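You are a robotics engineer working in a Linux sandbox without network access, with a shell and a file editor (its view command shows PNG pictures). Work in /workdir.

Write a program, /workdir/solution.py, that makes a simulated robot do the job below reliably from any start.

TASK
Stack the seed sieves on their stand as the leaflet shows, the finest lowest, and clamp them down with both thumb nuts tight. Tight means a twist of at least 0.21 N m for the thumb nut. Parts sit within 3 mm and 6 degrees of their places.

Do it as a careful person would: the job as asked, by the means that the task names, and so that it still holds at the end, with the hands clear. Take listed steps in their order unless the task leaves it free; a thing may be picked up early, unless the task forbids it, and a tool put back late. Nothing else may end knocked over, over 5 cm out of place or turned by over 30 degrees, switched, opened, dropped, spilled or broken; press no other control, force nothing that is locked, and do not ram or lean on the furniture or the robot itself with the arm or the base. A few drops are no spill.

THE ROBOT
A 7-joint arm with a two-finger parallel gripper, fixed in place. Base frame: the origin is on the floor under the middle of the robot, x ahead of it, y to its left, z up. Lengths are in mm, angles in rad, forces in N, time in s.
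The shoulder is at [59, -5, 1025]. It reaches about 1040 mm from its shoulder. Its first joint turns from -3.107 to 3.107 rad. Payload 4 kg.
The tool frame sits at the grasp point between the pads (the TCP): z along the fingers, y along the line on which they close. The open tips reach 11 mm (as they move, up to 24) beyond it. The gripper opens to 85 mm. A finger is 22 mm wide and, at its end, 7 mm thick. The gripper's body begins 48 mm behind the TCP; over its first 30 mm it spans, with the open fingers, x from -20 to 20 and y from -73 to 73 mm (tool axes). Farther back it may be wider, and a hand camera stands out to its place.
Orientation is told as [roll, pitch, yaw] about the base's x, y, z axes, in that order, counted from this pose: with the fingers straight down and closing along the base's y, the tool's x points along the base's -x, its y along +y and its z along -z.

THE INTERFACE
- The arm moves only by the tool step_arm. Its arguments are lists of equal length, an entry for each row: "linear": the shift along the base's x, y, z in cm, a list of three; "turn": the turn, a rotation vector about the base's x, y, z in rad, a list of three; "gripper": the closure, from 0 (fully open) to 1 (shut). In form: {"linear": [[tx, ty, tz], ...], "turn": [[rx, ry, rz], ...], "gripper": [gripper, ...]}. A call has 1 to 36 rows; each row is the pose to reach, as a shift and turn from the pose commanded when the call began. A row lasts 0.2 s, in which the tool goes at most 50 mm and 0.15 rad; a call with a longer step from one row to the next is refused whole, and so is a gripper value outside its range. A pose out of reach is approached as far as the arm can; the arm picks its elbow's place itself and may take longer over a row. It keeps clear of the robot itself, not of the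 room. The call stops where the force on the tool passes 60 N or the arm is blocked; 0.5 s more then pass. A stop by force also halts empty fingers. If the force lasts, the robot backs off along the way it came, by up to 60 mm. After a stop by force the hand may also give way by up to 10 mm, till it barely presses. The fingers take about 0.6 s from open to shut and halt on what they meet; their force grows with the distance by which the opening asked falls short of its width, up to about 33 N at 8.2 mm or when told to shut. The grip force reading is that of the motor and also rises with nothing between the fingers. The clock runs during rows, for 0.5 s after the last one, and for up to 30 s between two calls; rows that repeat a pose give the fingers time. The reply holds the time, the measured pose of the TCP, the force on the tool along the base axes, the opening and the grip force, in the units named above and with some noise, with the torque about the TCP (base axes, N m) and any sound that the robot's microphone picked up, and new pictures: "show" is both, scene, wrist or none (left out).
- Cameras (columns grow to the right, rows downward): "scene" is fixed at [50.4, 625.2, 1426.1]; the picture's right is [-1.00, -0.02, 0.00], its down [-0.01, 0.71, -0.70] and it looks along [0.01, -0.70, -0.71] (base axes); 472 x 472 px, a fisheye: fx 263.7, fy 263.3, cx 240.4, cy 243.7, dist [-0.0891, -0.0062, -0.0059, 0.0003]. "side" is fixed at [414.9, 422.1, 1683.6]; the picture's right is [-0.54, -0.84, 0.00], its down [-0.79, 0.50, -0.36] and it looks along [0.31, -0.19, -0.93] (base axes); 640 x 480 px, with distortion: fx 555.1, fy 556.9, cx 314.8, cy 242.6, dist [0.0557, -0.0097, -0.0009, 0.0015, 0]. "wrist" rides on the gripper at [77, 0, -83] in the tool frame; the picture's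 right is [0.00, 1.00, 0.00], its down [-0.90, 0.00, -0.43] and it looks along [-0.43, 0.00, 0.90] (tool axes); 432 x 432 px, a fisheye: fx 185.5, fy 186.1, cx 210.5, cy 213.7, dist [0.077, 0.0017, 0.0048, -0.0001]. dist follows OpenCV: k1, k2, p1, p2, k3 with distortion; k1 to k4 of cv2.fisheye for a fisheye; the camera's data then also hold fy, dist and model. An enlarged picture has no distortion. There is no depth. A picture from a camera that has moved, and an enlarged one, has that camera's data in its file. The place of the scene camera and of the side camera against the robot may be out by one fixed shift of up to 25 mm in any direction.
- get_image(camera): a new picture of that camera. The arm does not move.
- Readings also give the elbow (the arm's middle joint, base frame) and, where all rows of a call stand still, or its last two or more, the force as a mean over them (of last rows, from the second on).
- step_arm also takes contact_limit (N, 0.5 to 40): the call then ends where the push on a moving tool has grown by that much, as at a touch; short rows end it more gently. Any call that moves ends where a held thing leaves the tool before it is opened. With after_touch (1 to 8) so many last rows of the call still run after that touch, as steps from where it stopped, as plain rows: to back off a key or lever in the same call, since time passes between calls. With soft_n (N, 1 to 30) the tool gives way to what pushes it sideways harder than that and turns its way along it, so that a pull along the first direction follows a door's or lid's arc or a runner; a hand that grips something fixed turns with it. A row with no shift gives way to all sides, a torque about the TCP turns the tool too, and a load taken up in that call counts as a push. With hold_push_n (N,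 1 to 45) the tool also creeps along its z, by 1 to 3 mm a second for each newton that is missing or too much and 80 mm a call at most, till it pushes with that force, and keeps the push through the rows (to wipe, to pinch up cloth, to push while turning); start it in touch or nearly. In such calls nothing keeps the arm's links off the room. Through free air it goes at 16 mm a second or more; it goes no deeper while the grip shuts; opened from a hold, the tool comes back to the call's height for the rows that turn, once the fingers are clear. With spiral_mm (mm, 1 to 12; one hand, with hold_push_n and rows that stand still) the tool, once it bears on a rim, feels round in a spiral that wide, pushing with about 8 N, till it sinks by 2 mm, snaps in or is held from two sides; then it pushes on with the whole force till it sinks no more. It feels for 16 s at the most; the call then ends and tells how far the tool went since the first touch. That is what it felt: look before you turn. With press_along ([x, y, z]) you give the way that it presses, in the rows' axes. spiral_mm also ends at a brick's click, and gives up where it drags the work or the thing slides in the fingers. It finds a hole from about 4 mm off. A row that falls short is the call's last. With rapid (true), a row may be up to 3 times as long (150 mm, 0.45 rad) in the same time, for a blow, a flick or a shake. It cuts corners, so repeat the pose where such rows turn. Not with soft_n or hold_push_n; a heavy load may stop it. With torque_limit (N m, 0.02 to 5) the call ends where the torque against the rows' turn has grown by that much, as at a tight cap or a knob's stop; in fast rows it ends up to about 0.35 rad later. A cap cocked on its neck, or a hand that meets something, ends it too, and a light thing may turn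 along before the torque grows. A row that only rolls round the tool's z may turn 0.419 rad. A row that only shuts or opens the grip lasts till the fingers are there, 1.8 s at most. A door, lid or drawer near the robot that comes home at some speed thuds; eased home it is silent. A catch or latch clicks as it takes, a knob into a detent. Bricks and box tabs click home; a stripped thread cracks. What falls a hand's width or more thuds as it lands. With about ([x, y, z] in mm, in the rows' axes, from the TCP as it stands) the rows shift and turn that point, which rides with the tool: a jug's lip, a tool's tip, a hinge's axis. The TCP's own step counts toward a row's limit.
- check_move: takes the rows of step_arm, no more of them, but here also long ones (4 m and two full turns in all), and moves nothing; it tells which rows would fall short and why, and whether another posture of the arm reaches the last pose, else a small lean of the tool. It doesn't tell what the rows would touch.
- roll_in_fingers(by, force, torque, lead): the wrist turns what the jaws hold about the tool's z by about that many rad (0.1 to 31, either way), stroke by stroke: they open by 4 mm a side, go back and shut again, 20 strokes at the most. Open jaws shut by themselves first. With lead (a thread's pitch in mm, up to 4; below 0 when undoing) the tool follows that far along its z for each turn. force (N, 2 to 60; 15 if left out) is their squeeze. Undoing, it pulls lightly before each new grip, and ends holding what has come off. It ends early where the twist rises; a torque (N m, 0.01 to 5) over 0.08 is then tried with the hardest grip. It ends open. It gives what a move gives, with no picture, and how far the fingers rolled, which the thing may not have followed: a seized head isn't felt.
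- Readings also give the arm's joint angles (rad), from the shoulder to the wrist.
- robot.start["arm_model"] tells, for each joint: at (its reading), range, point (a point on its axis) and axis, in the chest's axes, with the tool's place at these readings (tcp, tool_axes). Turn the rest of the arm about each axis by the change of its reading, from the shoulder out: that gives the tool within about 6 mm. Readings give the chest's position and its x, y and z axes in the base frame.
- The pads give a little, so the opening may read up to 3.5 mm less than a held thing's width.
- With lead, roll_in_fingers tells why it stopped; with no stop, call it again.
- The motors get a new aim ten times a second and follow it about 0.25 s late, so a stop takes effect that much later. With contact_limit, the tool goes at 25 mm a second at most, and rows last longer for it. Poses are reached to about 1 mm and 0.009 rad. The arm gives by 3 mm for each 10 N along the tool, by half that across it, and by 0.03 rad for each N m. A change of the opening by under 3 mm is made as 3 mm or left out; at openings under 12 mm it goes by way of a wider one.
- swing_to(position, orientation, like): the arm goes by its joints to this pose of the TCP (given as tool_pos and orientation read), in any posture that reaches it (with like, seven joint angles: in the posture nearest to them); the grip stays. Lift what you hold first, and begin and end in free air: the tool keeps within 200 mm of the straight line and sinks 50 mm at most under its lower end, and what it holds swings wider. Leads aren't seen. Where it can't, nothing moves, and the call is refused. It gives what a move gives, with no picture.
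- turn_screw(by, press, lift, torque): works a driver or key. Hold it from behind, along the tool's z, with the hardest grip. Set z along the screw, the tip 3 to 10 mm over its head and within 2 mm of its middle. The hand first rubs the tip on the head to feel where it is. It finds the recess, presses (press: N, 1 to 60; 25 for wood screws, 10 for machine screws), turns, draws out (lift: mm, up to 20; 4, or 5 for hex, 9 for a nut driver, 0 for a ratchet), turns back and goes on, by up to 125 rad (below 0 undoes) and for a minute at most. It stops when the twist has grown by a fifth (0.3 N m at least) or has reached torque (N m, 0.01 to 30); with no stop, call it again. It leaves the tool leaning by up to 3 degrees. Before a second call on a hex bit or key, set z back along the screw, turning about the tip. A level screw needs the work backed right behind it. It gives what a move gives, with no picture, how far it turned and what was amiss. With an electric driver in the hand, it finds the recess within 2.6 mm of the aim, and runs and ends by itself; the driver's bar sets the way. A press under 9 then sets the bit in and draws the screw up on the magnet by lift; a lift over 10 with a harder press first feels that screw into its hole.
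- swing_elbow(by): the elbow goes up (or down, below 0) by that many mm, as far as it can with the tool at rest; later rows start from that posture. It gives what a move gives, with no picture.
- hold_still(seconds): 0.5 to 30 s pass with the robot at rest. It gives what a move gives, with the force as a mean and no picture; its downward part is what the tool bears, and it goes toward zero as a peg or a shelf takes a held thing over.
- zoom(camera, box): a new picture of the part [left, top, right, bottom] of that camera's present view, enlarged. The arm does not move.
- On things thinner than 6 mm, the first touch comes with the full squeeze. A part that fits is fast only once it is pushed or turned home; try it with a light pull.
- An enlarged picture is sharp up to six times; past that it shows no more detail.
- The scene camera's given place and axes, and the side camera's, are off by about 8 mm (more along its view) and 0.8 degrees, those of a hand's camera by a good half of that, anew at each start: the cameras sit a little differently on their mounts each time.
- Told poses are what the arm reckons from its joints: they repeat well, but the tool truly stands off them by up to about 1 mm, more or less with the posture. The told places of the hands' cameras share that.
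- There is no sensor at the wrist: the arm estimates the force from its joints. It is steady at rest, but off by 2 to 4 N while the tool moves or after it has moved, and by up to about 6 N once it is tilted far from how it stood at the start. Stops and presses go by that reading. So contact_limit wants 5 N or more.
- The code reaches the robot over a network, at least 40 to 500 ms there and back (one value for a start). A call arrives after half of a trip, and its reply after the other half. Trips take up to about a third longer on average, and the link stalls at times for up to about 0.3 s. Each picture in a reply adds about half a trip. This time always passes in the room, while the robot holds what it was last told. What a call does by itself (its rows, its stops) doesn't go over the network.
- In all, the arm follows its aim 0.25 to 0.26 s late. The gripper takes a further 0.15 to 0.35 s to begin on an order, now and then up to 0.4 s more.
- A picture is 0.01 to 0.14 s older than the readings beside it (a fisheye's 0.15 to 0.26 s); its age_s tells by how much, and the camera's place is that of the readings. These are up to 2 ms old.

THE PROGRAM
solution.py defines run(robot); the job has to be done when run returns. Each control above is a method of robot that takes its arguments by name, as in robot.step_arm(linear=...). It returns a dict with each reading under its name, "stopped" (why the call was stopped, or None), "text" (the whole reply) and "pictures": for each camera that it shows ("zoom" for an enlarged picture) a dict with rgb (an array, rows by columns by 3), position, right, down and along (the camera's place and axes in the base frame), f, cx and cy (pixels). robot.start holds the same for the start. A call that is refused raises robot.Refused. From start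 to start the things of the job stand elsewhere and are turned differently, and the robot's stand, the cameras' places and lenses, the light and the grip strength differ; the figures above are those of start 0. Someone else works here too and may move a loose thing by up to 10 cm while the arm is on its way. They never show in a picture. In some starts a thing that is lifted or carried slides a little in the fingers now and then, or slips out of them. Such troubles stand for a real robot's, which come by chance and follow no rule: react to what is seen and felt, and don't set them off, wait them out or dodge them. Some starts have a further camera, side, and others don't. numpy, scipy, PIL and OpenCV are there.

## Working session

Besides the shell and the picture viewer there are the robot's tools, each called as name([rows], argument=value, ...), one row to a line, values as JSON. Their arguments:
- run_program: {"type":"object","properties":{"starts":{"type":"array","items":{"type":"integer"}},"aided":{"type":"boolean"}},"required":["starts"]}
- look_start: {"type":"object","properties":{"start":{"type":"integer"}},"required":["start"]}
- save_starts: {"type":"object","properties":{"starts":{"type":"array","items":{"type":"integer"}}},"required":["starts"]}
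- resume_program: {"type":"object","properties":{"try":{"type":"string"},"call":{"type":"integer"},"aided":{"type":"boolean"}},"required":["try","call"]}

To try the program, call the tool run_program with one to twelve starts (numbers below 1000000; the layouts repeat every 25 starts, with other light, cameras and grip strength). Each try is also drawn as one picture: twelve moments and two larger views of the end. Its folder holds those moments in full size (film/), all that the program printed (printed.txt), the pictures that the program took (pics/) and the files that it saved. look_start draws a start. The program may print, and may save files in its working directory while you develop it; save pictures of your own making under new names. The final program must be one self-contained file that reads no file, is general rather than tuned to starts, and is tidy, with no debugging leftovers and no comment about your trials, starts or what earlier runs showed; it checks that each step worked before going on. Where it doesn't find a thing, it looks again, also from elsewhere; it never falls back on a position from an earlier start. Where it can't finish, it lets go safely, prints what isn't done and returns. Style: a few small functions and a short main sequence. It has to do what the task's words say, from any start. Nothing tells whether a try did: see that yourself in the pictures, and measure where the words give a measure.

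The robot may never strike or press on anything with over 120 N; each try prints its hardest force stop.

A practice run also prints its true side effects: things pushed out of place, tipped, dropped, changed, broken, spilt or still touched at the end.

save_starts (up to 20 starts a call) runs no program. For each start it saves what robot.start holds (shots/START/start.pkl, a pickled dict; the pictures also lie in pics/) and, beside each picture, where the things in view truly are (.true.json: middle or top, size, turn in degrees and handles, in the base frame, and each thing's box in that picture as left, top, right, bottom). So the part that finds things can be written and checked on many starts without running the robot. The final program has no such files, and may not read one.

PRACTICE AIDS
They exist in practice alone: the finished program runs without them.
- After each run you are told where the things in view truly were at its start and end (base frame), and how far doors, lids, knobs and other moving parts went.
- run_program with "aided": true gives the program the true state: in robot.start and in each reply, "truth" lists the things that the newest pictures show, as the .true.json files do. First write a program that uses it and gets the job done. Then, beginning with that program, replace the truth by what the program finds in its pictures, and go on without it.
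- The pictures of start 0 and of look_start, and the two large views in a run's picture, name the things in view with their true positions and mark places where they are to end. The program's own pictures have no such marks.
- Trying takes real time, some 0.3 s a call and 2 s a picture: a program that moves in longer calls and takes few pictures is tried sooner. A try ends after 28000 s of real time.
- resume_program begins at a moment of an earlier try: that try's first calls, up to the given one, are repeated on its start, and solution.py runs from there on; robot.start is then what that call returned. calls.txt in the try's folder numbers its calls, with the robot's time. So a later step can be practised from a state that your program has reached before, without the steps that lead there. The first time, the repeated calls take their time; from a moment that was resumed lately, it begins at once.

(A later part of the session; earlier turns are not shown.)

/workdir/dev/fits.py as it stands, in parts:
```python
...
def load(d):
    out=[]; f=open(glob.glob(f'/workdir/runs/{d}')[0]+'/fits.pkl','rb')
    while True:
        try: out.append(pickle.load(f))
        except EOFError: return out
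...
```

run_program(starts=[1000,1002,1005,1007,1008,1011,1012,1015,1016,1020,1022,1024], aided=false)

```text
start 1000: the program ran to its end; ended at 1194 s after 442 calls; force stops 0; side effects: none; picture: runs/038_start1000/film.png
truly, at the start (base frame, mm): sieve stand middle [679.0, 240.0, 842.0], turned -90.0 degrees; catch pan middle [622.0, 385.0, 764.0], turned -63.0 degrees; blue sieve middle [659.0, -15.0, 764.0], turned 154.0 degrees; green sieve middle [797.0, 446.0, 764.0], turned 29.0 degrees; yellow sieve middle [577.0, 231.0, 764.0], turned 178.0 degrees; red sieve middle [772.0, 361.0, 764.0], turned 96.0 degrees; sieve lid middle [709.0, 105.0, 761.0], turned -90.0 degrees; clamp bar middle [781.0, 15.0, 755.0], turned -82.0 degrees; thumb nut middle [519.0, 424.0, 749.0], turned -55.0 degrees; thumb nut middle [576.0, 134.0, 757.0], turned -136.0 degrees
truly, at the end (base frame, mm): sieve stand middle [679.0, 240.0, 842.0], turned -90.0 degrees; catch pan middle [680.0, 240.0, 780.0], turned -44.0 degrees; blue sieve middle [680.0, 240.0, 804.0], turned -162.0 degrees; green sieve middle [680.0, 240.0, 828.0], turned 50.0 degrees; yellow sieve middle [679.0, 241.0, 852.0], turned -150.0 degrees; red sieve middle [679.0, 240.0, 876.0], turned 116.0 degrees; sieve lid middle [679.0, 239.0, 897.0], turned -43.0 degrees; clamp bar middle [680.0, 240.0, 916.0], turned 90.0 degrees; thumb nut middle [679.0, 296.0, 930.0], turned -26.0 degrees; thumb nut middle [679.0, 184.0, 930.0], turned -130.0 degrees; sieve board middle [689.0, 240.0, 750.0], turned -90.0 degrees
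The sieves are stacked and both thumb nuts are tight.

start 1002: the program ran to its end; ended at 1124 s after 433 calls; force stops 0; side effects: none; picture: runs/038_start1002/film.png
truly, at the start (base frame, mm): sieve stand middle [629.0, 140.0, 842.0], turned -90.0 degrees; catch pan middle [528.0, 220.0, 764.0], turned -84.0 degrees; blue sieve middle [613.0, -94.0, 764.0], turned 32.0 degrees; green sieve middle [570.0, 370.0, 764.0], turned 140.0 degrees; yellow sieve middle [554.0, 5.0, 764.0], turned -90.0 degrees; red sieve middle [639.0, 265.0, 764.0], turned -159.0 degrees; sieve lid middle [652.0, -5.0, 761.0], turned 87.0 degrees; clamp bar middle [777.0, 319.0, 755.0], turned 112.0 degrees; thumb nut middle [521.0, 158.0, 757.0], turned -9.0 degrees; thumb nut middle [524.0, -90.0, 757.0], turned -87.0 degrees; sieve board middle [639.0, 140.0, 750.0], turned -90.0 degrees
truly, at the end (base frame, mm): sieve stand middle [629.0, 140.0, 842.0], turned -90.0 degrees; catch pan middle [629.0, 140.0, 780.0], turned -72.0 degrees; blue sieve middle [630.0, 141.0, 804.0], turned 95.0 degrees; green sieve middle [630.0, 140.0, 828.0], turned 148.0 degrees; yellow sieve middle [629.0, 140.0, 852.0], turned -35.0 degrees; red sieve middle [629.0, 140.0, 876.0], turned -151.0 degrees; sieve lid middle [630.0, 140.0, 897.0], turned 98.0 degrees; clamp bar middle [630.0, 141.0, 916.0], turned 90.0 degrees; thumb nut middle [629.0, 84.0, 930.0], turned -39.0 degrees; thumb nut middle [629.0, 196.0, 930.0], turned -67.0 degrees; sieve board middle [639.0, 140.0, 750.0], turned -90.0 degrees
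The sieves are stacked and both thumb nuts are tight.

start 1005: the program ran to its end; ended at 1419 s after 549 calls; force stops 0; side effects: none; picture: runs/038_start1005/film.png
truly, at the start (base frame, mm): sieve stand middle [556.0, 115.0, 842.0], turned 180.0 degrees; catch pan middle [498.0, 276.0, 764.0], turned -90.0 degrees; blue sieve middle [630.0, -94.0, 764.0], turned -123.0 degrees; green sieve middle [539.0, 408.0, 764.0], turned 85.0 degrees; yellow sieve middle [498.0, 6.0, 764.0], turned -90.0 degrees; red sieve middle [611.0, 314.0, 764.0], turned 4.0 degrees; sieve lid middle [603.0, 6.0, 761.0], turned -90.0 degrees; clamp bar middle [440.0, 59.0, 755.0], turned -94.0 degrees; thumb nut middle [620.0, 404.0, 757.0], turned 33.0 degrees; thumb nut middle [507.0, -51.0, 757.0], turned -96.0 degrees; sieve board middle [583.0, 141.0, 750.0], turned -90.0 degrees
truly, at the end (base frame, mm): sieve stand middle [556.0, 115.0, 842.0], turned 180.0 degrees; catch pan middle [557.0, 115.0, 780.0], turned -83.0 degrees; blue sieve middle [557.0, 115.0, 804.0], turned -70.0 degrees; green sieve middle [557.0, 114.0, 828.0], turned 125.0 degrees; yellow sieve middle [558.0, 114.0, 852.0], turned -48.0 degrees; red sieve middle [558.0, 114.0, 876.0], turned -13.0 degrees; sieve lid middle [557.0, 113.0, 897.0], turned -86.0 degrees; clamp bar middle [557.0, 114.0, 916.0], turned 0.0 degrees; thumb nut middle [500.0, 115.0, 930.0], turned 23.0 degrees; thumb nut middle [612.0, 115.0, 930.0], turned -87.0 degrees; sieve board middle [583.0, 141.0, 750.0], turned -90.0 degrees
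catch pan: stopped in row 5: the held thing left the tool; the commanded pose is now the measured one
The sieves are stacked and both thumb nuts are tight.

start 1007: the program ran to its end; ended at 1126 s after 428 calls; force stops 0; side effects: none; picture: runs/038_start1007/film.png
truly, at the start (base frame, mm): sieve stand middle [561.0, 26.0, 842.0], turned 156.0 degrees; catch pan middle [490.0, 152.0, 764.0], turned 162.0 degrees; blue sieve middle [670.0, -181.0, 764.0], turned 83.0 degrees; green sieve middle [737.0, 169.0, 764.0], turned 107.0 degrees; yellow sieve middle [495.0, -175.0, 764.0], turned -108.0 degrees; red sieve middle [654.0, 229.0, 764.0], turned 178.0 degrees; sieve lid middle [609.0, -95.0, 761.0], turned -90.0 degrees; clamp bar middle [689.0, 40.0, 765.0], turned -90.0 degrees; thumb nut middle [598.0, 318.0, 754.0], turned -72.0 degrees; thumb nut middle [566.0, -179.0, 757.0], turned 152.0 degrees; clear tube middle [676.0, -375.0, 806.0], turned -90.0 degrees
truly, at the end (base frame, mm): sieve stand middle [561.0, 26.0, 842.0], turned 156.0 degrees; catch pan middle [560.0, 26.0, 780.0], turned 157.0 degrees; blue sieve middle [561.0, 26.0, 804.0], turned 126.0 degrees; green sieve middle [561.0, 26.0, 828.0], turned 85.0 degrees; yellow sieve middle [561.0, 25.0, 852.0], turned -82.0 degrees; red sieve middle [561.0, 26.0, 876.0], turned 164.0 degrees; sieve lid middle [561.0, 26.0, 897.0], turned -80.0 degrees; clamp bar middle [561.0, 25.0, 916.0], turned 156.0 degrees; thumb nut middle [612.0, 4.0, 930.0], turned -144.0 degrees; thumb nut middle [509.0, 48.0, 930.0], turned 166.0 degrees; sieve board middle [589.0, 40.0, 750.0], turned -90.0 degrees
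The sieves are stacked and both thumb nuts are tight.

start 1008: the program ran to its end; ended at 1252 s after 464 calls; force stops 0; side effects: none; picture: runs/038_start1008/film.png
truly, at the start (base frame, mm): sieve stand middle [729.0, 40.0, 842.0], turned -90.0 degrees; catch pan middle [654.0, 175.0, 764.0], turned -90.0 degrees; blue sieve middle [738.0, -194.0, 764.0], turned -157.0 degrees; green sieve middle [574.0, 253.0, 762.0], turned 77.0 degrees; yellow sieve middle [630.0, -44.0, 764.0], turned -165.0 degrees; red sieve middle [737.0, 181.0, 764.0], turned -54.0 degrees; sieve lid middle [759.0, -95.0, 761.0], turned -90.0 degrees; clamp bar middle [872.0, 126.0, 762.0], turned -111.0 degrees; thumb nut middle [740.0, 325.0, 749.0], turned -111.0 degrees; thumb nut middle [662.0, -121.0, 757.0], turned -72.0 degrees
truly, at the end (base frame, mm): sieve stand middle [729.0, 41.0, 842.0], turned -90.0 degrees; catch pan middle [730.0, 40.0, 780.0], turned -69.0 degrees; blue sieve middle [730.0, 40.0, 804.0], turned -90.0 degrees; green sieve middle [730.0, 39.0, 828.0], turned 119.0 degrees; yellow sieve middle [730.0, 40.0, 852.0], turned -108.0 degrees; red sieve middle [730.0, 40.0, 876.0], turned -38.0 degrees; sieve lid middle [729.0, 40.0, 897.0], turned -75.0 degrees; clamp bar middle [730.0, 41.0, 916.0], turned -90.0 degrees; thumb nut middle [729.0, 97.0, 930.0], turned 163.0 degrees; thumb nut middle [729.0, -15.0, 930.0], turned -59.0 degrees; sieve board middle [739.0, 40.0, 750.0], turned -90.0 degrees
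The sieves are stacked and both thumb nuts are tight.

start 1011: the program ran to its end; ended at 1448 s after 605 calls; force stops 0; side effects: none; picture: runs/038_start1011/film.png
truly, at the start (base frame, mm): sieve stand middle [641.0, 242.0, 842.0], turned -90.0 degrees; catch pan middle [586.0, 373.0, 764.0], turned 164.0 degrees; blue sieve middle [639.0, 17.0, 764.0], turned -21.0 degrees; green sieve middle [660.0, 495.0, 764.0], turned 164.0 degrees; yellow sieve middle [543.0, 272.0, 764.0], turned -1.0 degrees; red sieve middle [702.0, 405.0, 764.0], turned -179.0 degrees; sieve lid middle [670.0, 107.0, 761.0], turned -90.0 degrees; clamp bar middle [790.0, 236.0, 755.0], turned -92.0 degrees; thumb nut middle [487.0, 455.0, 753.0], turned -16.0 degrees; thumb nut middle [569.0, 40.0, 757.0], turned -150.0 degrees; clear tube middle [726.0, -175.0, 806.0], turned -90.0 degrees; walnut peg middle [748.0, -235.0, 790.0], turned -90.0 degrees; clear tube middle [786.0, -175.0, 806.0], turned -90.0 degrees; clear tube middle [846.0, -175.0, 806.0], turned -90.0 degrees; oak upright middle [876.0, -235.0, 821.0], turned -90.0 degrees; clear tube middle [906.0, -175.0, 806.0], turned -90.0 degrees
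truly, at the end (base frame, mm): sieve stand middle [641.0, 242.0, 842.0], turned -90.0 degrees; catch pan middle [642.0, 243.0, 780.0], turned 137.0 degrees; blue sieve middle [642.0, 243.0, 804.0], turned 60.0 degrees; green sieve middle [642.0, 243.0, 828.0], turned 62.0 degrees; yellow sieve middle [641.0, 243.0, 852.0], turned 62.0 degrees; red sieve middle [641.0, 243.0, 876.0], turned -161.0 degrees; sieve lid middle [641.0, 243.0, 897.0], turned -44.0 degrees; clamp bar middle [641.0, 243.0, 916.0], turned -90.0 degrees; thumb nut middle [641.0, 186.0, 930.0], turned -5.0 degrees; thumb nut middle [641.0, 298.0, 930.0], turned -141.0 degrees; sieve board middle [651.0, 242.0, 750.0], turned -90.0 degrees
catch pan: stopped in row 7: the held thing left the tool; the commanded pose is now the measured one
blue sieve: stopped in row 4: the held thing left the tool; the commanded pose is now the measured one
red sieve: stopped in row 2: the held thing left the tool; the commanded pose is now the measured one
The sieves are stacked and both thumb nuts are tight.

start 1012: the program ran to its end; ended at 1622 s after 662 calls; force stops 0; side effects: none; picture: runs/038_start1012/film.png
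truly, at the start (base frame, mm): sieve stand middle [667.0, 112.0, 842.0], turned -162.0 degrees; catch pan middle [630.0, 293.0, 764.0], turned -68.0 degrees; blue sieve middle [706.0, -150.0, 764.0], turned -64.0 degrees; green sieve middle [519.0, 188.0, 761.0], turned -123.0 degrees; yellow sieve middle [606.0, -73.0, 764.0], turned -118.0 degrees; red sieve middle [771.0, 283.0, 764.0], turned 34.0 degrees; sieve lid middle [739.0, -52.0, 761.0], turned -86.0 degrees; clamp bar middle [821.0, 51.0, 762.0], turned 79.0 degrees; thumb nut middle [574.0, 367.0, 754.0], turned 57.0 degrees; thumb nut middle [607.0, -157.0, 757.0], turned -90.0 degrees
truly, at the end (base frame, mm): sieve stand middle [667.0, 112.0, 842.0], turned -162.0 degrees; catch pan middle [668.0, 111.0, 780.0], turned -120.0 degrees; blue sieve middle [667.0, 112.0, 804.0], turned -82.0 degrees; green sieve middle [668.0, 112.0, 828.0], turned -143.0 degrees; yellow sieve middle [667.0, 112.0, 852.0], turned -174.0 degrees; red sieve middle [667.0, 112.0, 876.0], turned 23.0 degrees; sieve lid middle [667.0, 112.0, 897.0], turned -70.0 degrees; clamp bar middle [667.0, 112.0, 916.0], turned -162.0 degrees; thumb nut middle [720.0, 129.0, 930.0], turned 100.0 degrees; thumb nut middle [614.0, 95.0, 930.0], turned -77.0 degrees; sieve board middle [689.0, 90.0, 750.0], turned -90.0 degrees
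yellow sieve: stopped in row 4: the held thing left the tool; the commanded pose is now the measured one
clamp bar: the fingers did not take it
first thumb nut: it is not where it was
first thumb nut: stopped in row 9: the held thing left the tool; the commanded pose is now the measured one
The sieves are stacked and both thumb nuts are tight.

start 1015: the program ran to its end; ended at 2173 s after 884 calls; force stops 0; side effects: none; picture: runs/038_start1015/film.png
truly, at the start (base frame, mm): sieve stand middle [225.0, -523.0, 842.0], turned -135.0 degrees; catch pan middle [218.0, -381.0, 764.0], turned -173.0 degrees; blue sieve middle [94.0, -588.0, 764.0], turned 42.0 degrees; green sieve middle [87.0, -462.0, 764.0], turned -39.0 degrees; yellow sieve middle [39.0, -686.0, 764.0], turned 112.0 degrees; red sieve middle [416.0, -418.0, 764.0], turned 22.0 degrees; sieve lid middle [151.0, -639.0, 761.0], turned -135.0 degrees; clamp bar middle [287.0, -665.0, 760.0], turned -146.0 degrees; thumb nut middle [453.0, -538.0, 755.0], turned -84.0 degrees; thumb nut middle [13.0, -597.0, 757.0], turned 131.0 degrees; sieve board middle [233.0, -530.0, 750.0], turned -135.0 degrees; fleece middle [640.0, -393.0, 757.0], its own corners [[606.0, -495.0, 741.0], [715.0, -456.0, 742.0], [626.0, -306.0, 741.0], [517.0, -354.0, 741.0]], 28% lying open
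truly, at the end (base frame, mm): sieve stand middle [226.0, -522.0, 842.0], turned -135.0 degrees; catch pan middle [226.0, -522.0, 780.0], turned -166.0 degrees; blue sieve middle [226.0, -522.0, 804.0], turned 36.0 degrees; green sieve middle [227.0, -522.0, 828.0], turned -46.0 degrees; yellow sieve middle [226.0, -522.0, 852.0], turned 162.0 degrees; red sieve middle [226.0, -523.0, 876.0], turned -11.0 degrees; sieve lid middle [227.0, -523.0, 897.0], turned -144.0 degrees; clamp bar middle [226.0, -522.0, 916.0], turned -136.0 degrees; thumb nut middle [558.0, -603.0, 748.0], turned 113.0 degrees; thumb nut middle [266.0, -483.0, 930.0], turned 123.0 degrees; sieve board middle [233.0, -530.0, 750.0], turned -135.0 degrees
second thumb nut: stopped in row 6: the held thing left the tool; the commanded pose is now the measured one
second thumb nut: it is not where it was
second thumb nut: it is not where it was
second thumb nut: it is not where it was
second thumb nut: it is not where it was
second thumb nut: it is not where it was
second thumb nut: it is not where it was
second thumb nut: it is not where it was
second thumb nut: it is not where it was
second thumb nut: it is not where it was
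second thumb nut: it is not where it was
second thumb nut: it is not where it was
second thumb nut: it is not where it was
second thumb nut: the arm fell short
Stopped: the second thumb nut did not get to its place. Not done: second thumb nut

start 1016: the program ran to its end; ended at 1122 s after 422 calls; force stops 0; side effects: none; picture: runs/038_start1016/film.png
truly, at the start (base frame, mm): sieve stand middle [532.0, 308.0, 842.0], turned -46.0 degrees; catch pan middle [348.0, 349.0, 764.0], turned -178.0 degrees; blue sieve middle [704.0, 158.0, 764.0], turned -161.0 degrees; green sieve middle [323.0, 492.0, 763.0], turned -72.0 degrees; yellow sieve middle [518.0, 180.0, 764.0], turned -146.0 degrees; red sieve middle [470.0, 450.0, 764.0], turned -46.0 degrees; sieve lid middle [665.0, 248.0, 761.0], turned -150.0 degrees; clamp bar middle [654.0, 422.0, 755.0], turned -29.0 degrees; thumb nut middle [445.0, 541.0, 757.0], turned -4.0 degrees; thumb nut middle [616.0, 105.0, 757.0], turned -143.0 degrees; sieve board middle [539.0, 315.0, 750.0], turned -46.0 degrees
truly, at the end (base frame, mm): sieve stand middle [532.0, 308.0, 842.0], turned -46.0 degrees; catch pan middle [531.0, 308.0, 780.0], turned 125.0 degrees; blue sieve middle [531.0, 308.0, 804.0], turned -179.0 degrees; green sieve middle [532.0, 309.0, 828.0], turned 147.0 degrees; yellow sieve middle [532.0, 309.0, 852.0], turned -54.0 degrees; red sieve middle [532.0, 309.0, 876.0], turned -100.0 degrees; sieve lid middle [532.0, 309.0, 897.0], turned -165.0 degrees; clamp bar middle [531.0, 308.0, 916.0], turned -46.0 degrees; thumb nut middle [493.0, 348.0, 930.0], turned -18.0 degrees; thumb nut middle [571.0, 268.0, 930.0], turned -146.0 degrees; sieve board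 middle [539.0, 315.0, 750.0], turned -46.0 degrees
The sieves are stacked and both thumb nuts are tight.

start 1020: the program ran to its end; ended at 1190 s after 471 calls; force stops 0; side effects: none; picture: runs/038_start1020/film.png
truly, at the start (base frame, mm): sieve stand middle [495.0, 19.0, 842.0], turned -161.0 degrees; catch pan middle [570.0, 160.0, 764.0], turned 170.0 degrees; blue sieve middle [507.0, -184.0, 764.0], turned 101.0 degrees; green sieve middle [487.0, 296.0, 764.0], turned 124.0 degrees; yellow sieve middle [517.0, -95.0, 764.0], turned -90.0 degrees; red sieve middle [662.0, 175.0, 764.0], turned -60.0 degrees; sieve lid middle [652.0, -65.0, 761.0], turned -51.0 degrees; clamp bar middle [753.0, -13.0, 755.0], turned -76.0 degrees; thumb nut middle [689.0, 250.0, 757.0], turned -113.0 degrees; thumb nut middle [587.0, -166.0, 757.0], turned -131.0 degrees
truly, at the end (base frame, mm): sieve stand middle [495.0, 19.0, 842.0], turned -162.0 degrees; catch pan middle [495.0, 20.0, 780.0], turned 130.0 degrees; blue sieve middle [495.0, 19.0, 804.0], turned 96.0 degrees; green sieve middle [495.0, 19.0, 828.0], turned 60.0 degrees; yellow sieve middle [495.0, 18.0, 852.0], turned -72.0 degrees; red sieve middle [496.0, 19.0, 876.0], turned -74.0 degrees; sieve lid middle [496.0, 19.0, 897.0], turned -35.0 degrees; clamp bar middle [494.0, 19.0, 916.0], turned 18.0 degrees; thumb nut middle [442.0, 1.0, 930.0], turned -138.0 degrees; thumb nut middle [548.0, 37.0, 930.0], turned -111.0 degrees; sieve board middle [602.0, 40.0, 750.0], turned -90.0 degrees
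yellow sieve: it is not where it was
The sieves are stacked and both thumb nuts are tight.

start 1022: the program ran to its end; ended at 1427 s after 569 calls; force stops 0; side effects: none; picture: runs/038_start1022/film.png
truly, at the start (base frame, mm): sieve stand middle [729.0, -53.0, 842.0], turned 168.0 degrees; catch pan middle [600.0, 172.0, 764.0], turned -90.0 degrees; blue sieve middle [745.0, -188.0, 764.0], turned -90.0 degrees; green sieve middle [538.0, 315.0, 762.0], turned 106.0 degrees; yellow sieve middle [577.0, -107.0, 764.0], turned 159.0 degrees; red sieve middle [586.0, 10.0, 764.0], turned -149.0 degrees; sieve lid middle [655.0, -208.0, 761.0], turned 179.0 degrees; clamp bar middle [861.0, 131.0, 747.0], turned -83.0 degrees; thumb nut middle [549.0, 234.0, 757.0], turned -41.0 degrees; thumb nut middle [579.0, 90.0, 757.0], turned -137.0 degrees; sieve board middle [685.0, 37.0, 750.0], turned -90.0 degrees
truly, at the end (base frame, mm): sieve stand middle [695.0, -48.0, 842.0], turned 167.0 degrees; catch pan middle [695.0, -47.0, 780.0], turned -81.0 degrees; blue sieve middle [695.0, -48.0, 804.0], turned -40.0 degrees; green sieve middle [695.0, -47.0, 828.0], turned 40.0 degrees; yellow sieve middle [695.0, -48.0, 852.0], turned 173.0 degrees; red sieve middle [694.0, -48.0, 876.0], turned -163.0 degrees; sieve lid middle [694.0, -48.0, 897.0], turned -170.0 degrees; clamp bar middle [695.0, -48.0, 916.0], turned -12.0 degrees; thumb nut middle [640.0, -35.0, 930.0], turned -54.0 degrees; thumb nut middle [750.0, -60.0, 930.0], turned -151.0 degrees; sieve board middle [685.0, 37.0, 750.0], turned -90.0 degrees
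yellow sieve: stopped in row 4: the held thing left the tool; the commanded pose is now the measured one
clamp bar: the hand cannot get at it
clamp bar: the hand cannot get at it
The sieves are stacked and both thumb nuts are tight.

start 1024: the program ran to its end; ended at 1179 s after 472 calls; force stops 0; side effects: none; picture: runs/038_start1024/film.png
truly, at the start (base frame, mm): sieve stand middle [616.0, 248.0, 842.0], turned 24.0 degrees; catch pan middle [526.0, 392.0, 764.0], turned 131.0 degrees; blue sieve middle [531.0, 9.0, 764.0], turned -104.0 degrees; green sieve middle [635.0, 489.0, 764.0], turned -38.0 degrees; yellow sieve middle [554.0, 105.0, 764.0], turned -90.0 degrees; red sieve middle [684.0, 385.0, 764.0], turned -90.0 degrees; sieve lid middle [659.0, 105.0, 761.0], turned -90.0 degrees; clamp bar middle [789.0, 248.0, 755.0], turned -98.0 degrees; thumb nut middle [475.0, 508.0, 755.0], turned -6.0 degrees; thumb nut middle [607.0, 27.0, 757.0], turned 146.0 degrees
truly, at the end (base frame, mm): sieve stand middle [616.0, 248.0, 842.0], turned 24.0 degrees; catch pan middle [617.0, 247.0, 780.0], turned 152.0 degrees; blue sieve middle [616.0, 247.0, 804.0], turned -42.0 degrees; green sieve middle [616.0, 247.0, 828.0], turned -15.0 degrees; yellow sieve middle [616.0, 247.0, 852.0], turned -77.0 degrees; red sieve middle [617.0, 246.0, 876.0], turned -97.0 degrees; sieve lid middle [617.0, 245.0, 897.0], turned -79.0 degrees; clamp bar middle [616.0, 246.0, 916.0], turned -156.0 degrees; thumb nut middle [667.0, 271.0, 930.0], turned 106.0 degrees; thumb nut middle [565.0, 224.0, 930.0], turned 154.0 degrees; sieve board middle [639.0, 240.0, 750.0], turned -90.0 degrees
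clamp bar: stopped in row 2: the held thing left the tool; the commanded pose is now the measured one
The sieves are stacked and both thumb nuts are tight.
```

View /workdir/runs/038_start1015/film.png

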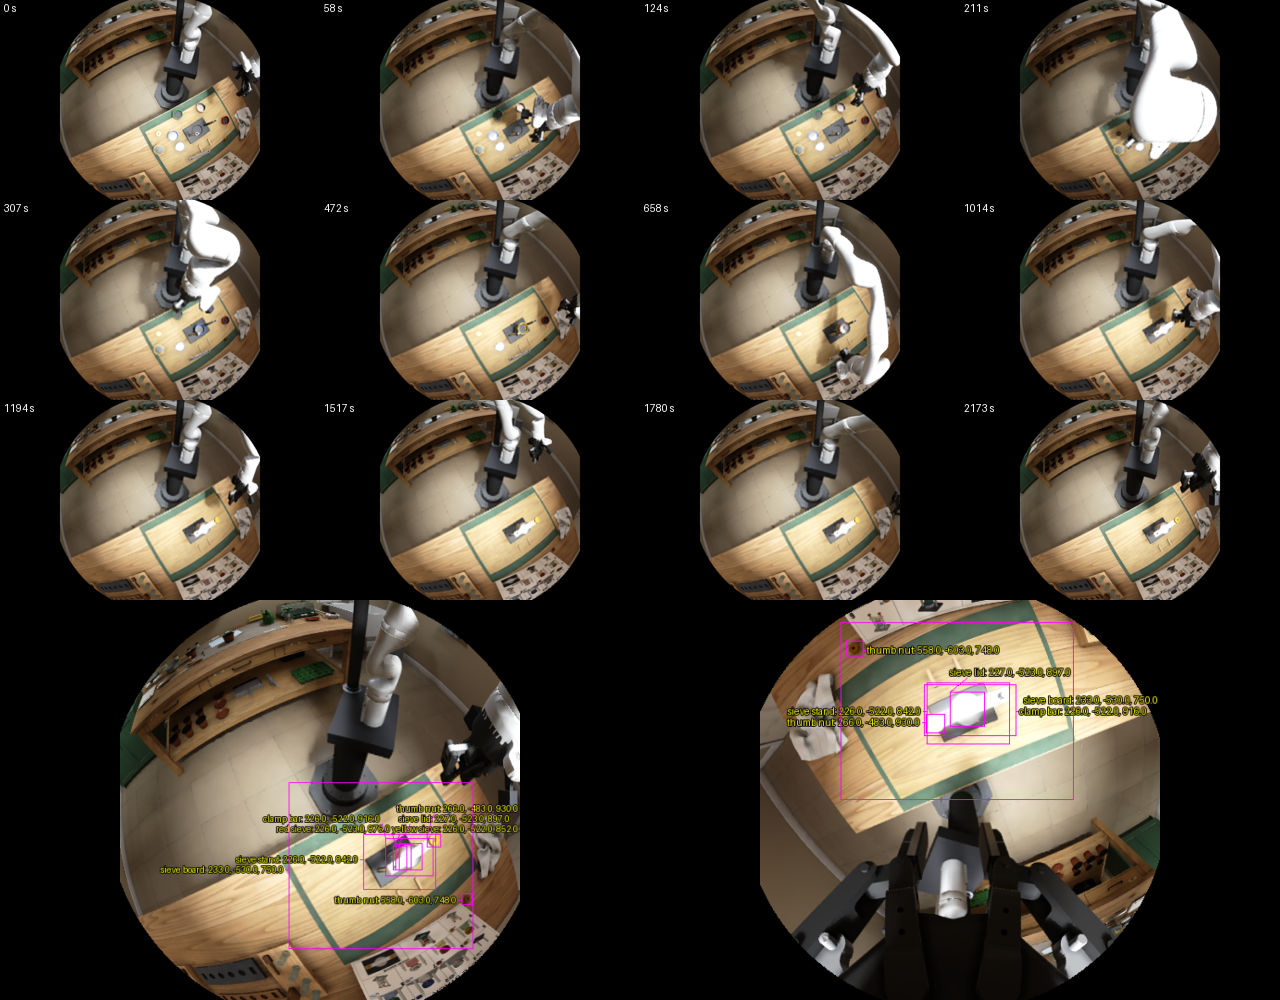

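```bash
cd /workdir; ls runs/038_start1015 runs/038_start1015/film; ls runs/038_start1015/pics | wc -l; ls runs/038_start1015/pics | tail -4; head -5 runs/038_start1024/calls.txt | cut -c1-200; grep -n -i "left the tool\|stopped" runs/038_start1024/calls.txt runs/038_start1015/calls.txt | cut -c1-220; cat > dev/creep.py <<'E'
import glob,sys,pickle,numpy as np
np.set_printoptions(suppress=True,precision=1,linewidth=200)
N=['catch pan','blue sieve','green sieve','yellow sieve','red sieve','sieve lid']; D=[];E=[]
for d in sorted(sum([glob.glob('runs/'+p) for p in sys.argv[1:]],[])):
    f=open(d+'/fits.pkl','rb'); T={}; before=None
    while True:
        try: r=pickle.load(f)
        except EOFError: break
        for t in r.get('truth') or []:
            if 'centre' in t: T[t['name']]=np.array(t['centre'])
        if before is None and r.get('shape')=='NUT': before=dict(T)
    if before is None: continue
    a,b=[np.array([(X[n]-X['sieve stand'])[:2] for n in N]) for X in(before,T)]
    D.append(b-a);E.append((a,b))
    if np.abs((b-a)[1:].mean(0)).max()>.7 or np.linalg.norm(b,axis=1).max()>2.1: print(d[5:],'before',a[1:].mean(0),'after',b[1:].mean(0),'lid',a[-1],b[-1],'stand moved',(T['sieve stand']-before['sieve stand'])[:2])
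D=np.array(D);E=np.array(E); print(len(D),'creep rms',np.sqrt((D**2).sum(2).mean(0)),'before',np.sqrt((E[:,0]**2).sum(2).mean(0)),'after',np.sqrt((E[:,1]**2).sum(2).mean(0)))
E
python dev/creep.py '025_*' '031_*' '033_*' '035_*'; python dev/creep.py '036_*' '037_*'
```

```text
runs/038_start1015:
calls.txt
film
film.png
pics
printed.txt
solution.py

runs/038_start1015/film:
00_0s.png
01_58s.png
02_124s.png
03_211s.png
04_307s.png
05_472s.png
06_658s.png
07_1014s.png
08_1194s.png
09_1517s.png
10_1780s.png
11_2173s.png
1020
938_zoom.json
938_zoom.png
939_zoom.json
939_zoom.png
1 2.4 s step_arm
2 8.9 s swing_to
3 10.6 s step_arm
4 10.7 s get_image
5 13.5 s step_arm
025_start220 before [1.  0.2] after [ 0.  -0.2] lid [1. 1.] [0. 0.] stand moved [1. 0.]
025_start223 before [-0.8  1.2] after [-1.4  0.4] lid [-1.  1.] [-2.  0.] stand moved [1. 1.]
025_start227 before [ 0.8 -0.4] after [ 1.2 -1.2] lid [0. 0.] [ 1. -1.] stand moved [0. 1.]
025_start231 before [0.4 1.4] after [0.4 1.8] lid [1. 2.] [1. 2.] stand moved [0. 0.]
025_start237 before [1.2 0.8] after [1.  1.4] lid [1. 1.] [1. 1.] stand moved [0. 0.]
031_start268 before [-1.  -0.2] after [-0.2 -0.2] lid [-1. -1.] [ 0. -1.] stand moved [0. 0.]
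031_start270 before [ 1.4 -0.8] after [ 0.8 -1.4] lid [ 2. -1.] [ 1. -2.] stand moved [1. 0.]
033_start276 before [-0.8  1.4] after [-0.8  1. ] lid [-1.  2.] [-2.  2.] stand moved [0. 1.]
033_start285 before [-0.2  1. ] after [-0.2  0.2] lid [0. 1.] [0. 1.] stand moved [0. 1.]
033_start297 before [-1.2  1.2] after [0.2 1.6] lid [-1.  2.] [0. 1.] stand moved [ 14. -12.]
035_start300 before [1.2 0.8] after [2.2 0.8] lid [1. 1.] [2. 1.] stand moved [0. 0.]
035_start307 before [0. 0.] after [-0.8 -0.8] lid [0. 0.] [-1. -1.] stand moved [0. 0.]
035_start315 before [-1.  0.] after [-0.8 -1. ] lid [-1.  0.] [-1. -1.] stand moved [0. 1.]
035_start316 before [1.  0.8] after [1.4 0.8] lid [1. 1.] [2. 1.] stand moved [0. 0.]
035_start325 before [ 0.4 -0.8] after [ 0.4 -1.2] lid [ 1. -1.] [ 1. -2.] stand moved [0. 0.]
47 creep rms [0.8 0.8 0.7 0.8 0.9 0.9] before [0.9 1.  1.1 1.  1.2 1.2] after [1.  1.  1.1 1.2 1.3 1.4]
036_start309 before [0.2 0. ] after [-0.6  0.8] lid [0. 0.] [-1.  1.] stand moved [0. 0.]
036_start343 before [ 1.6 -1.2] after [ 1.8 -0.8] lid [ 1. -1.] [1. 0.] stand moved [0. 0.]
037_start319 before [-0.2  1. ] after [0.4 0.2] lid [-1.  1.] [0. 0.] stand moved [0. 1.]
037_start323 before [0.4 0.6] after [1.  0.8] lid [0. 0.] [1. 0.] stand moved [0. 0.]
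037_start338 before [-0.2  0. ] after [0.8 0. ] lid [-1.  0.] [0. 0.] stand moved [-1.  0.]
23 creep rms [0.6 0.7 0.7 0.8 0.8 0.8] before [0.8 0.8 1.  1.  0.9 0.9] after [0.8 0.9 1.1 1.2 1.1 1. ]
```

```bash
cd /workdir && ls && wc -l src/*.py && cat src/a_base.py src/b_*.py
```

```text
__pycache__
build.sh
dev
flip.sh
only.sh
pics
runs
shots
solution.py
src
src_old
src_v1
src_v2
src_v3
src_v4
src_v5
start0
tab.py
   80 src/a_base.py
  157 src/b_shapes.py
  209 src/c_see.py
   81 src/d_find.py
  139 src/e_arm.py
   74 src/f_parts.py
  222 src/g_job.py
  291 src/h_work.py
 1253 total
"""Stack the seed sieves on their stand and clamp them down with both thumb nuts.

Everything is found with the hand camera, by fitting the edges of known shapes to its pictures.
Poses are 4x4 matrices in the base frame. Lengths are in mm, angles in rad.
"""
from collections import namedtuple
from contextlib import suppress
from itertools import product

import cv2
import numpy as np
from numpy.linalg import inv, norm
from scipy import ndimage
from scipy.optimize import differential_evolution, least_squares
from scipy.spatial.transform import Rotation


class Trouble(Exception):
    """A step did not work."""


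# ---------------------------------------------------------------- poses

def frame(shift=(0, 0, 0), turn=(0, 0, 0)):
    """The pose with this shift and rotation vector; rows of them give a stack of poses."""
    pose = np.zeros(np.broadcast_shapes(np.shape(shift), np.shape(turn))[:-1] + (4, 4))
    pose[..., :3, :3] = Rotation.from_rotvec(turn).as_matrix()
    pose[..., :3, 3], pose[..., 3, 3] = shift, 1
    return pose


def apply(pose, points):
    return np.asarray(points) @ pose[:3, :3].T + pose[:3, 3]


def apply_each(poses, points):
    return points @ poses[:, :3, :3].transpose(0, 2, 1) + poses[:, None, :3, 3]


def raised(pose, height):
    return frame((0, 0, height)) @ pose


def wrap(angle):
    return (angle + np.pi) % (2 * np.pi) - np.pi


def distance(a, b):
    return norm(a[:3, 3] - b[:3, 3])


def alike(a, b):
    return distance(a, b) < 12 and norm(a[:3, :3] - b[:3, :3]) < .4


def tilt(pose):
    """How far the pose's z axis is from the vertical."""
    return np.arccos(min(1, abs(pose[2, 2])))


def heading(pose):
    """The direction of the pose's x axis, seen from above."""
    return np.arctan2(pose[1, 0], pose[0, 0])


def level(pose):
    """The pose made upright, with its x axis over where it was."""
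    return frame(pose[:3, 3], (0, 0, heading(pose)))


def tool_frame(position, yaw, lean=(0, 0, 0)):
    """Fingers down, the camera's side towards `yaw`, then leant by a level rotation vector."""
    return frame(position, lean) @ frame(turn=(0, 0, yaw)) @ frame(turn=(np.pi, 0, 0))


def yaw_and_lean(tool):
    lean = np.array([tool[1, 2], -tool[0, 2], 0]) / np.sinc(tilt(tool) / np.pi)
    return heading(frame(turn=-lean) @ tool), lean


# ---------------------------------------------------------------- shapes

class Box:
    """A solid between limits along x, y and z."""

    def __init__(self, *limits):
        self.low, self.high = np.sort(np.array(limits, float)).T

    def excess(self, points):
        """How far the points lie beyond each pair of limits; below 0 between them."""
        return np.maximum(self.low - points, points - self.high)

    def contains(self, points):
        return (self.excess(points) < -.1).all(-1)

    def gap(self, points):
        """The distance to the nearest of the points; below 0 if one lies inside."""
        excess = self.excess(points)
        return (norm(np.maximum(excess, 0), axis=-1) + np.minimum(excess.max(-1), 0)).min()

    def grid(self, steps):
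        """Points on the solid's faces."""
        axes = [np.linspace(a, b, int((b - a) / s) + 2) for a, b, s in zip(self.low, self.high, steps)]
        points = np.stack(np.meshgrid(*axes), -1).reshape(-1, 3)
        return points[((points == self.low) | (points == self.high)).any(1)]

    def surface(self, step):
        return self.grid([step] * 3)

    def outline(self, eye):
        return np.zeros((0, 2, 3))


class Tube(Box):
    """A solid between two radii and two heights, round an upright axis at x."""

    def __init__(self, radii, heights, x=0):
        super().__init__(radii, (-3.2, 3.2), heights)
        self.axis = np.array([x, 0., 0])

    def excess(self, points):
        x, y, z = np.moveaxis(points - self.axis, -1, 0)
        radius = np.hypot(x, y)
        return np.stack([np.maximum(self.low[0] - radius if self.low[0] else -np.inf, radius - self.high[0]),
                         np.maximum(self.low[2] - z, z - self.high[2])], -1)

    def surface(self, step):
        radius, angle, z = self.grid([step, step / self.high[0], step]).T
        return np.c_[radius * np.cos(angle), radius * np.sin(angle), z] + self.axis

    def outline(self, eye):
        """The two straight flanks that it shows to an eye."""
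        x, y, _ = eye - self.axis
        radius, length = self.high[0], self.high[2] - self.low[2]
        if np.hypot(x, y) < radius + 10 or length < 10:
            return super().outline(eye)
        angles = np.arctan2(y, x) + np.arccos(radius / np.hypot(x, y)) * np.array([-1, 1])
        feet = np.c_[radius * np.cos(angles), radius * np.sin(angles), [self.low[2]] * 2] + self.axis
        return np.concatenate([line(foot, foot + [0, 0, length], 8) for foot in feet])


def line(start, end, count):
    """An edge, as pairs of a point on it and a point a little further along."""
    share = (np.arange(count)[:, None, None] + [[.5], [.51]]) / count
    return np.add(start, share * np.subtract(end, start))


def circle(radius, z, count, x=0):
    angle = line([0], [2 * np.pi], count)[..., 0]
    return np.stack([x + radius * np.cos(angle), radius * np.sin(angle), z + 0 * angle], -1)


def rectangle(x, y, z, along, across):
    corners = [(x, y, z), (-x, y, z), (-x, -y, z), (x, -y, z)]
    return np.concatenate([line(corners[i - 1], corners[i], along if i % 2 else across) for i in range(4)])


def tilts(*angles, ways=8):
    """Upright, and tipped by each of these angles in all directions."""
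    ways = np.arange(ways) * 2 * np.pi / ways
    return [frame()] + [frame(turn=(a * np.cos(w), a * np.sin(w), 0)) for a in angles for w in ways]


def yaws(count):
    return [frame(turn=(0, 0, np.pi * i / count)) for i in range(count)]


class Shape:
    """A thing's solids, its edges, the ways it may lie, the doubt of a first find, and where its colour shows."""

    def __init__(self, solids, edges=(), lies=(), doubt=(3, 3, 3, .15, .15, .001), skin=()):
        self.solids, self.lies, self.doubt = solids, lies, np.array(doubt)
        self.edges, self.skin = (np.concatenate([np.zeros((0, 2, 3)), *lines]) for lines in (edges, skin))
        self.points = np.concatenate([solid.surface(3) for solid in solids])
        self.size = norm(self.points, axis=1).max()
        self.flip = frame((0, 0, solids[0].low[2] + solids[0].high[2]), (np.pi, 0, 0))  # turns it over in place

    def gap(self, pose, points):
        return min(solid.gap(apply(inv(pose), points)) for solid in self.solids)

    def bottom(self, pose):
        return apply(pose, self.points)[:, 2].min()

    def resting(self, pose, ground):
        """The pose, raised or lowered until the thing rests at this height."""
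        return raised(pose, ground - self.bottom(pose))


STUDS = (-56, 56)
OVERTURNED = [frame(turn=(np.pi, 0, 0))] + tilts(np.pi / 2, ways=12)[1:]
RIM = [circle(29, 15, 48), circle(26.85, 15, 48)]
WALL = [circle(28, 15, 24), circle(25.5, 9, 24), circle(25.5, 2, 24)]
PAN = Shape([Tube((25.9, 29), (-14, 15)), Tube((0, 28), (-15, -11))],
            RIM + [circle(25.9, -11, 24), circle(27.5, -15, 48)], tilts(.3),
            skin=WALL + [circle(20, -15, 24)] + [circle(29, z, 24) for z in (-6, 0, 6)])
SIEVE = Shape([Tube((25.9, 29), (-9, 15)), Tube((0, 25.5), (-15, -7))],
              RIM + [circle(29, -9, 32), circle(23.7, -15, 48)], tilts(.3), skin=WALL + [circle(27.5, -9, 24)])
LID = Shape([Tube((0, 28.9), (-6, -2.1)), Tube((0, 25.5), (-12, -6)), Tube((0, 12.9), (-2.1, 11))],
            [circle(12, 12, 36), circle(12.9, -.8, 24), circle(28.9, -2.1, 40)], tilts(.3),
            skin=[circle(25, -2.1, 24)])
NUT = Shape([Tube((4.3, 13.7), (-4, 8)), Tube((5.4, 11), (-8, -4))],
            [circle(13.75, 8, 36), circle(4.3, 8, 28), circle(13.7, -4, 28), circle(11, -8, 28), circle(5.4, -8, 28)],
            tilts(.5, .9, ways=12), (3, 3, 3, .25, .25, .001), [circle(13.7, z, 24) for z in (0, 4)])
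BAR = Shape([Box((-72, 72), (-11.7, 11.7), (-6, 6))],
            [rectangle(72, 11.7, z, 20, 6) for z in (-6, 6)] + [circle(5.1, z, 16, x) for x in STUDS for z in (-6, 6)]
            + [line((x, y, -6), (x, y, 6), 4) for x in (-72, 72) for y in (-11.7, 11.7)],
            [yaw @ frame(turn=(roll, pitch, 0)) for yaw in yaws(45)
             for roll, pitch in ((0, 0), (0, .28), (0, -.28), (.5, 0), (-.5, 0), (np.pi / 2, 0))],
            (5, 3, 4, .25, .12, .04))
STAND = Shape([Box((-74.5, 74.5), (-49.5, 49.5), (0, 16)), Tube((31.7, 36), (16, 22.5))]
              + [Tube((0, radius), heights, x) for x in STUDS for radius, heights in ((7, (16, 161)), (4, (161, 184)))],
              [rectangle(74.5, 49.5, 16, 14, 10), circle(31.7, 22.5, 32), circle(29.7, 16, 32)]
              + [circle(radius, z, 24, x) for x in STUDS for radius, z in ((7, 161), (3.03, 185))],
              yaws(45), (3, 3, 2, .001, .001, .04))
BOARD = Shape([Box((-270, 270), (-155, 155), (-8, 0))] + [Box((x - 4, x + 4), (75, 125), (0, 10)) for x in (-35, 35)],
              [rectangle(270, 155, 0, 50, 30)], doubt=(10, 10, 15, .001, .001, .02))
# The things round the board, in the board's frame.
MAT = Shape([Box((-360, 360), (-230, 240), (-9, -8))])
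LEAFLET = Shape([Box((-300, 300), (222 + .27 * z, 223 + .27 * z), (z, z + 20)) for z in range(0, 240, 20)])
CLOTH = Shape([Box((-400, -285), (60, 300), (-8, 60))])


def fingertip(opening):
    """How far the fingertips reach beyond the tool's centre point."""
    return np.sqrt(57 ** 2 - (opening / 2 - 6) ** 2) - 33


def hand_solids(opening):
    """The hand in the tool frame; the last solid is the camera."""
    pad, tip, link = opening / 2, fingertip(opening), 62 + .15 * opening
    fingers = [Box((-x, x), (side * pad, side * (pad + y)), (tip - back, tip - front)) for side in (-1, 1)
               for x, y, back, front in ((11, 7, 37, 0), (11, 11, 42, 6), (20, 32, 64, 42))]
    body = [Box((-20, 20), (-link, link), (-100, -45)), Tube((0, 37.5), (-170, -100)), Tube((0, 47), (-310, -170))]
    fittings = [Box((-55, -32), (-18, 18), (-117, -80)), Box((35, 77), (-45, 45), (-163, -140))]
    return fingers + body + fittings + [Box((35, 98), (-15, 15), (-123, -80))]
```

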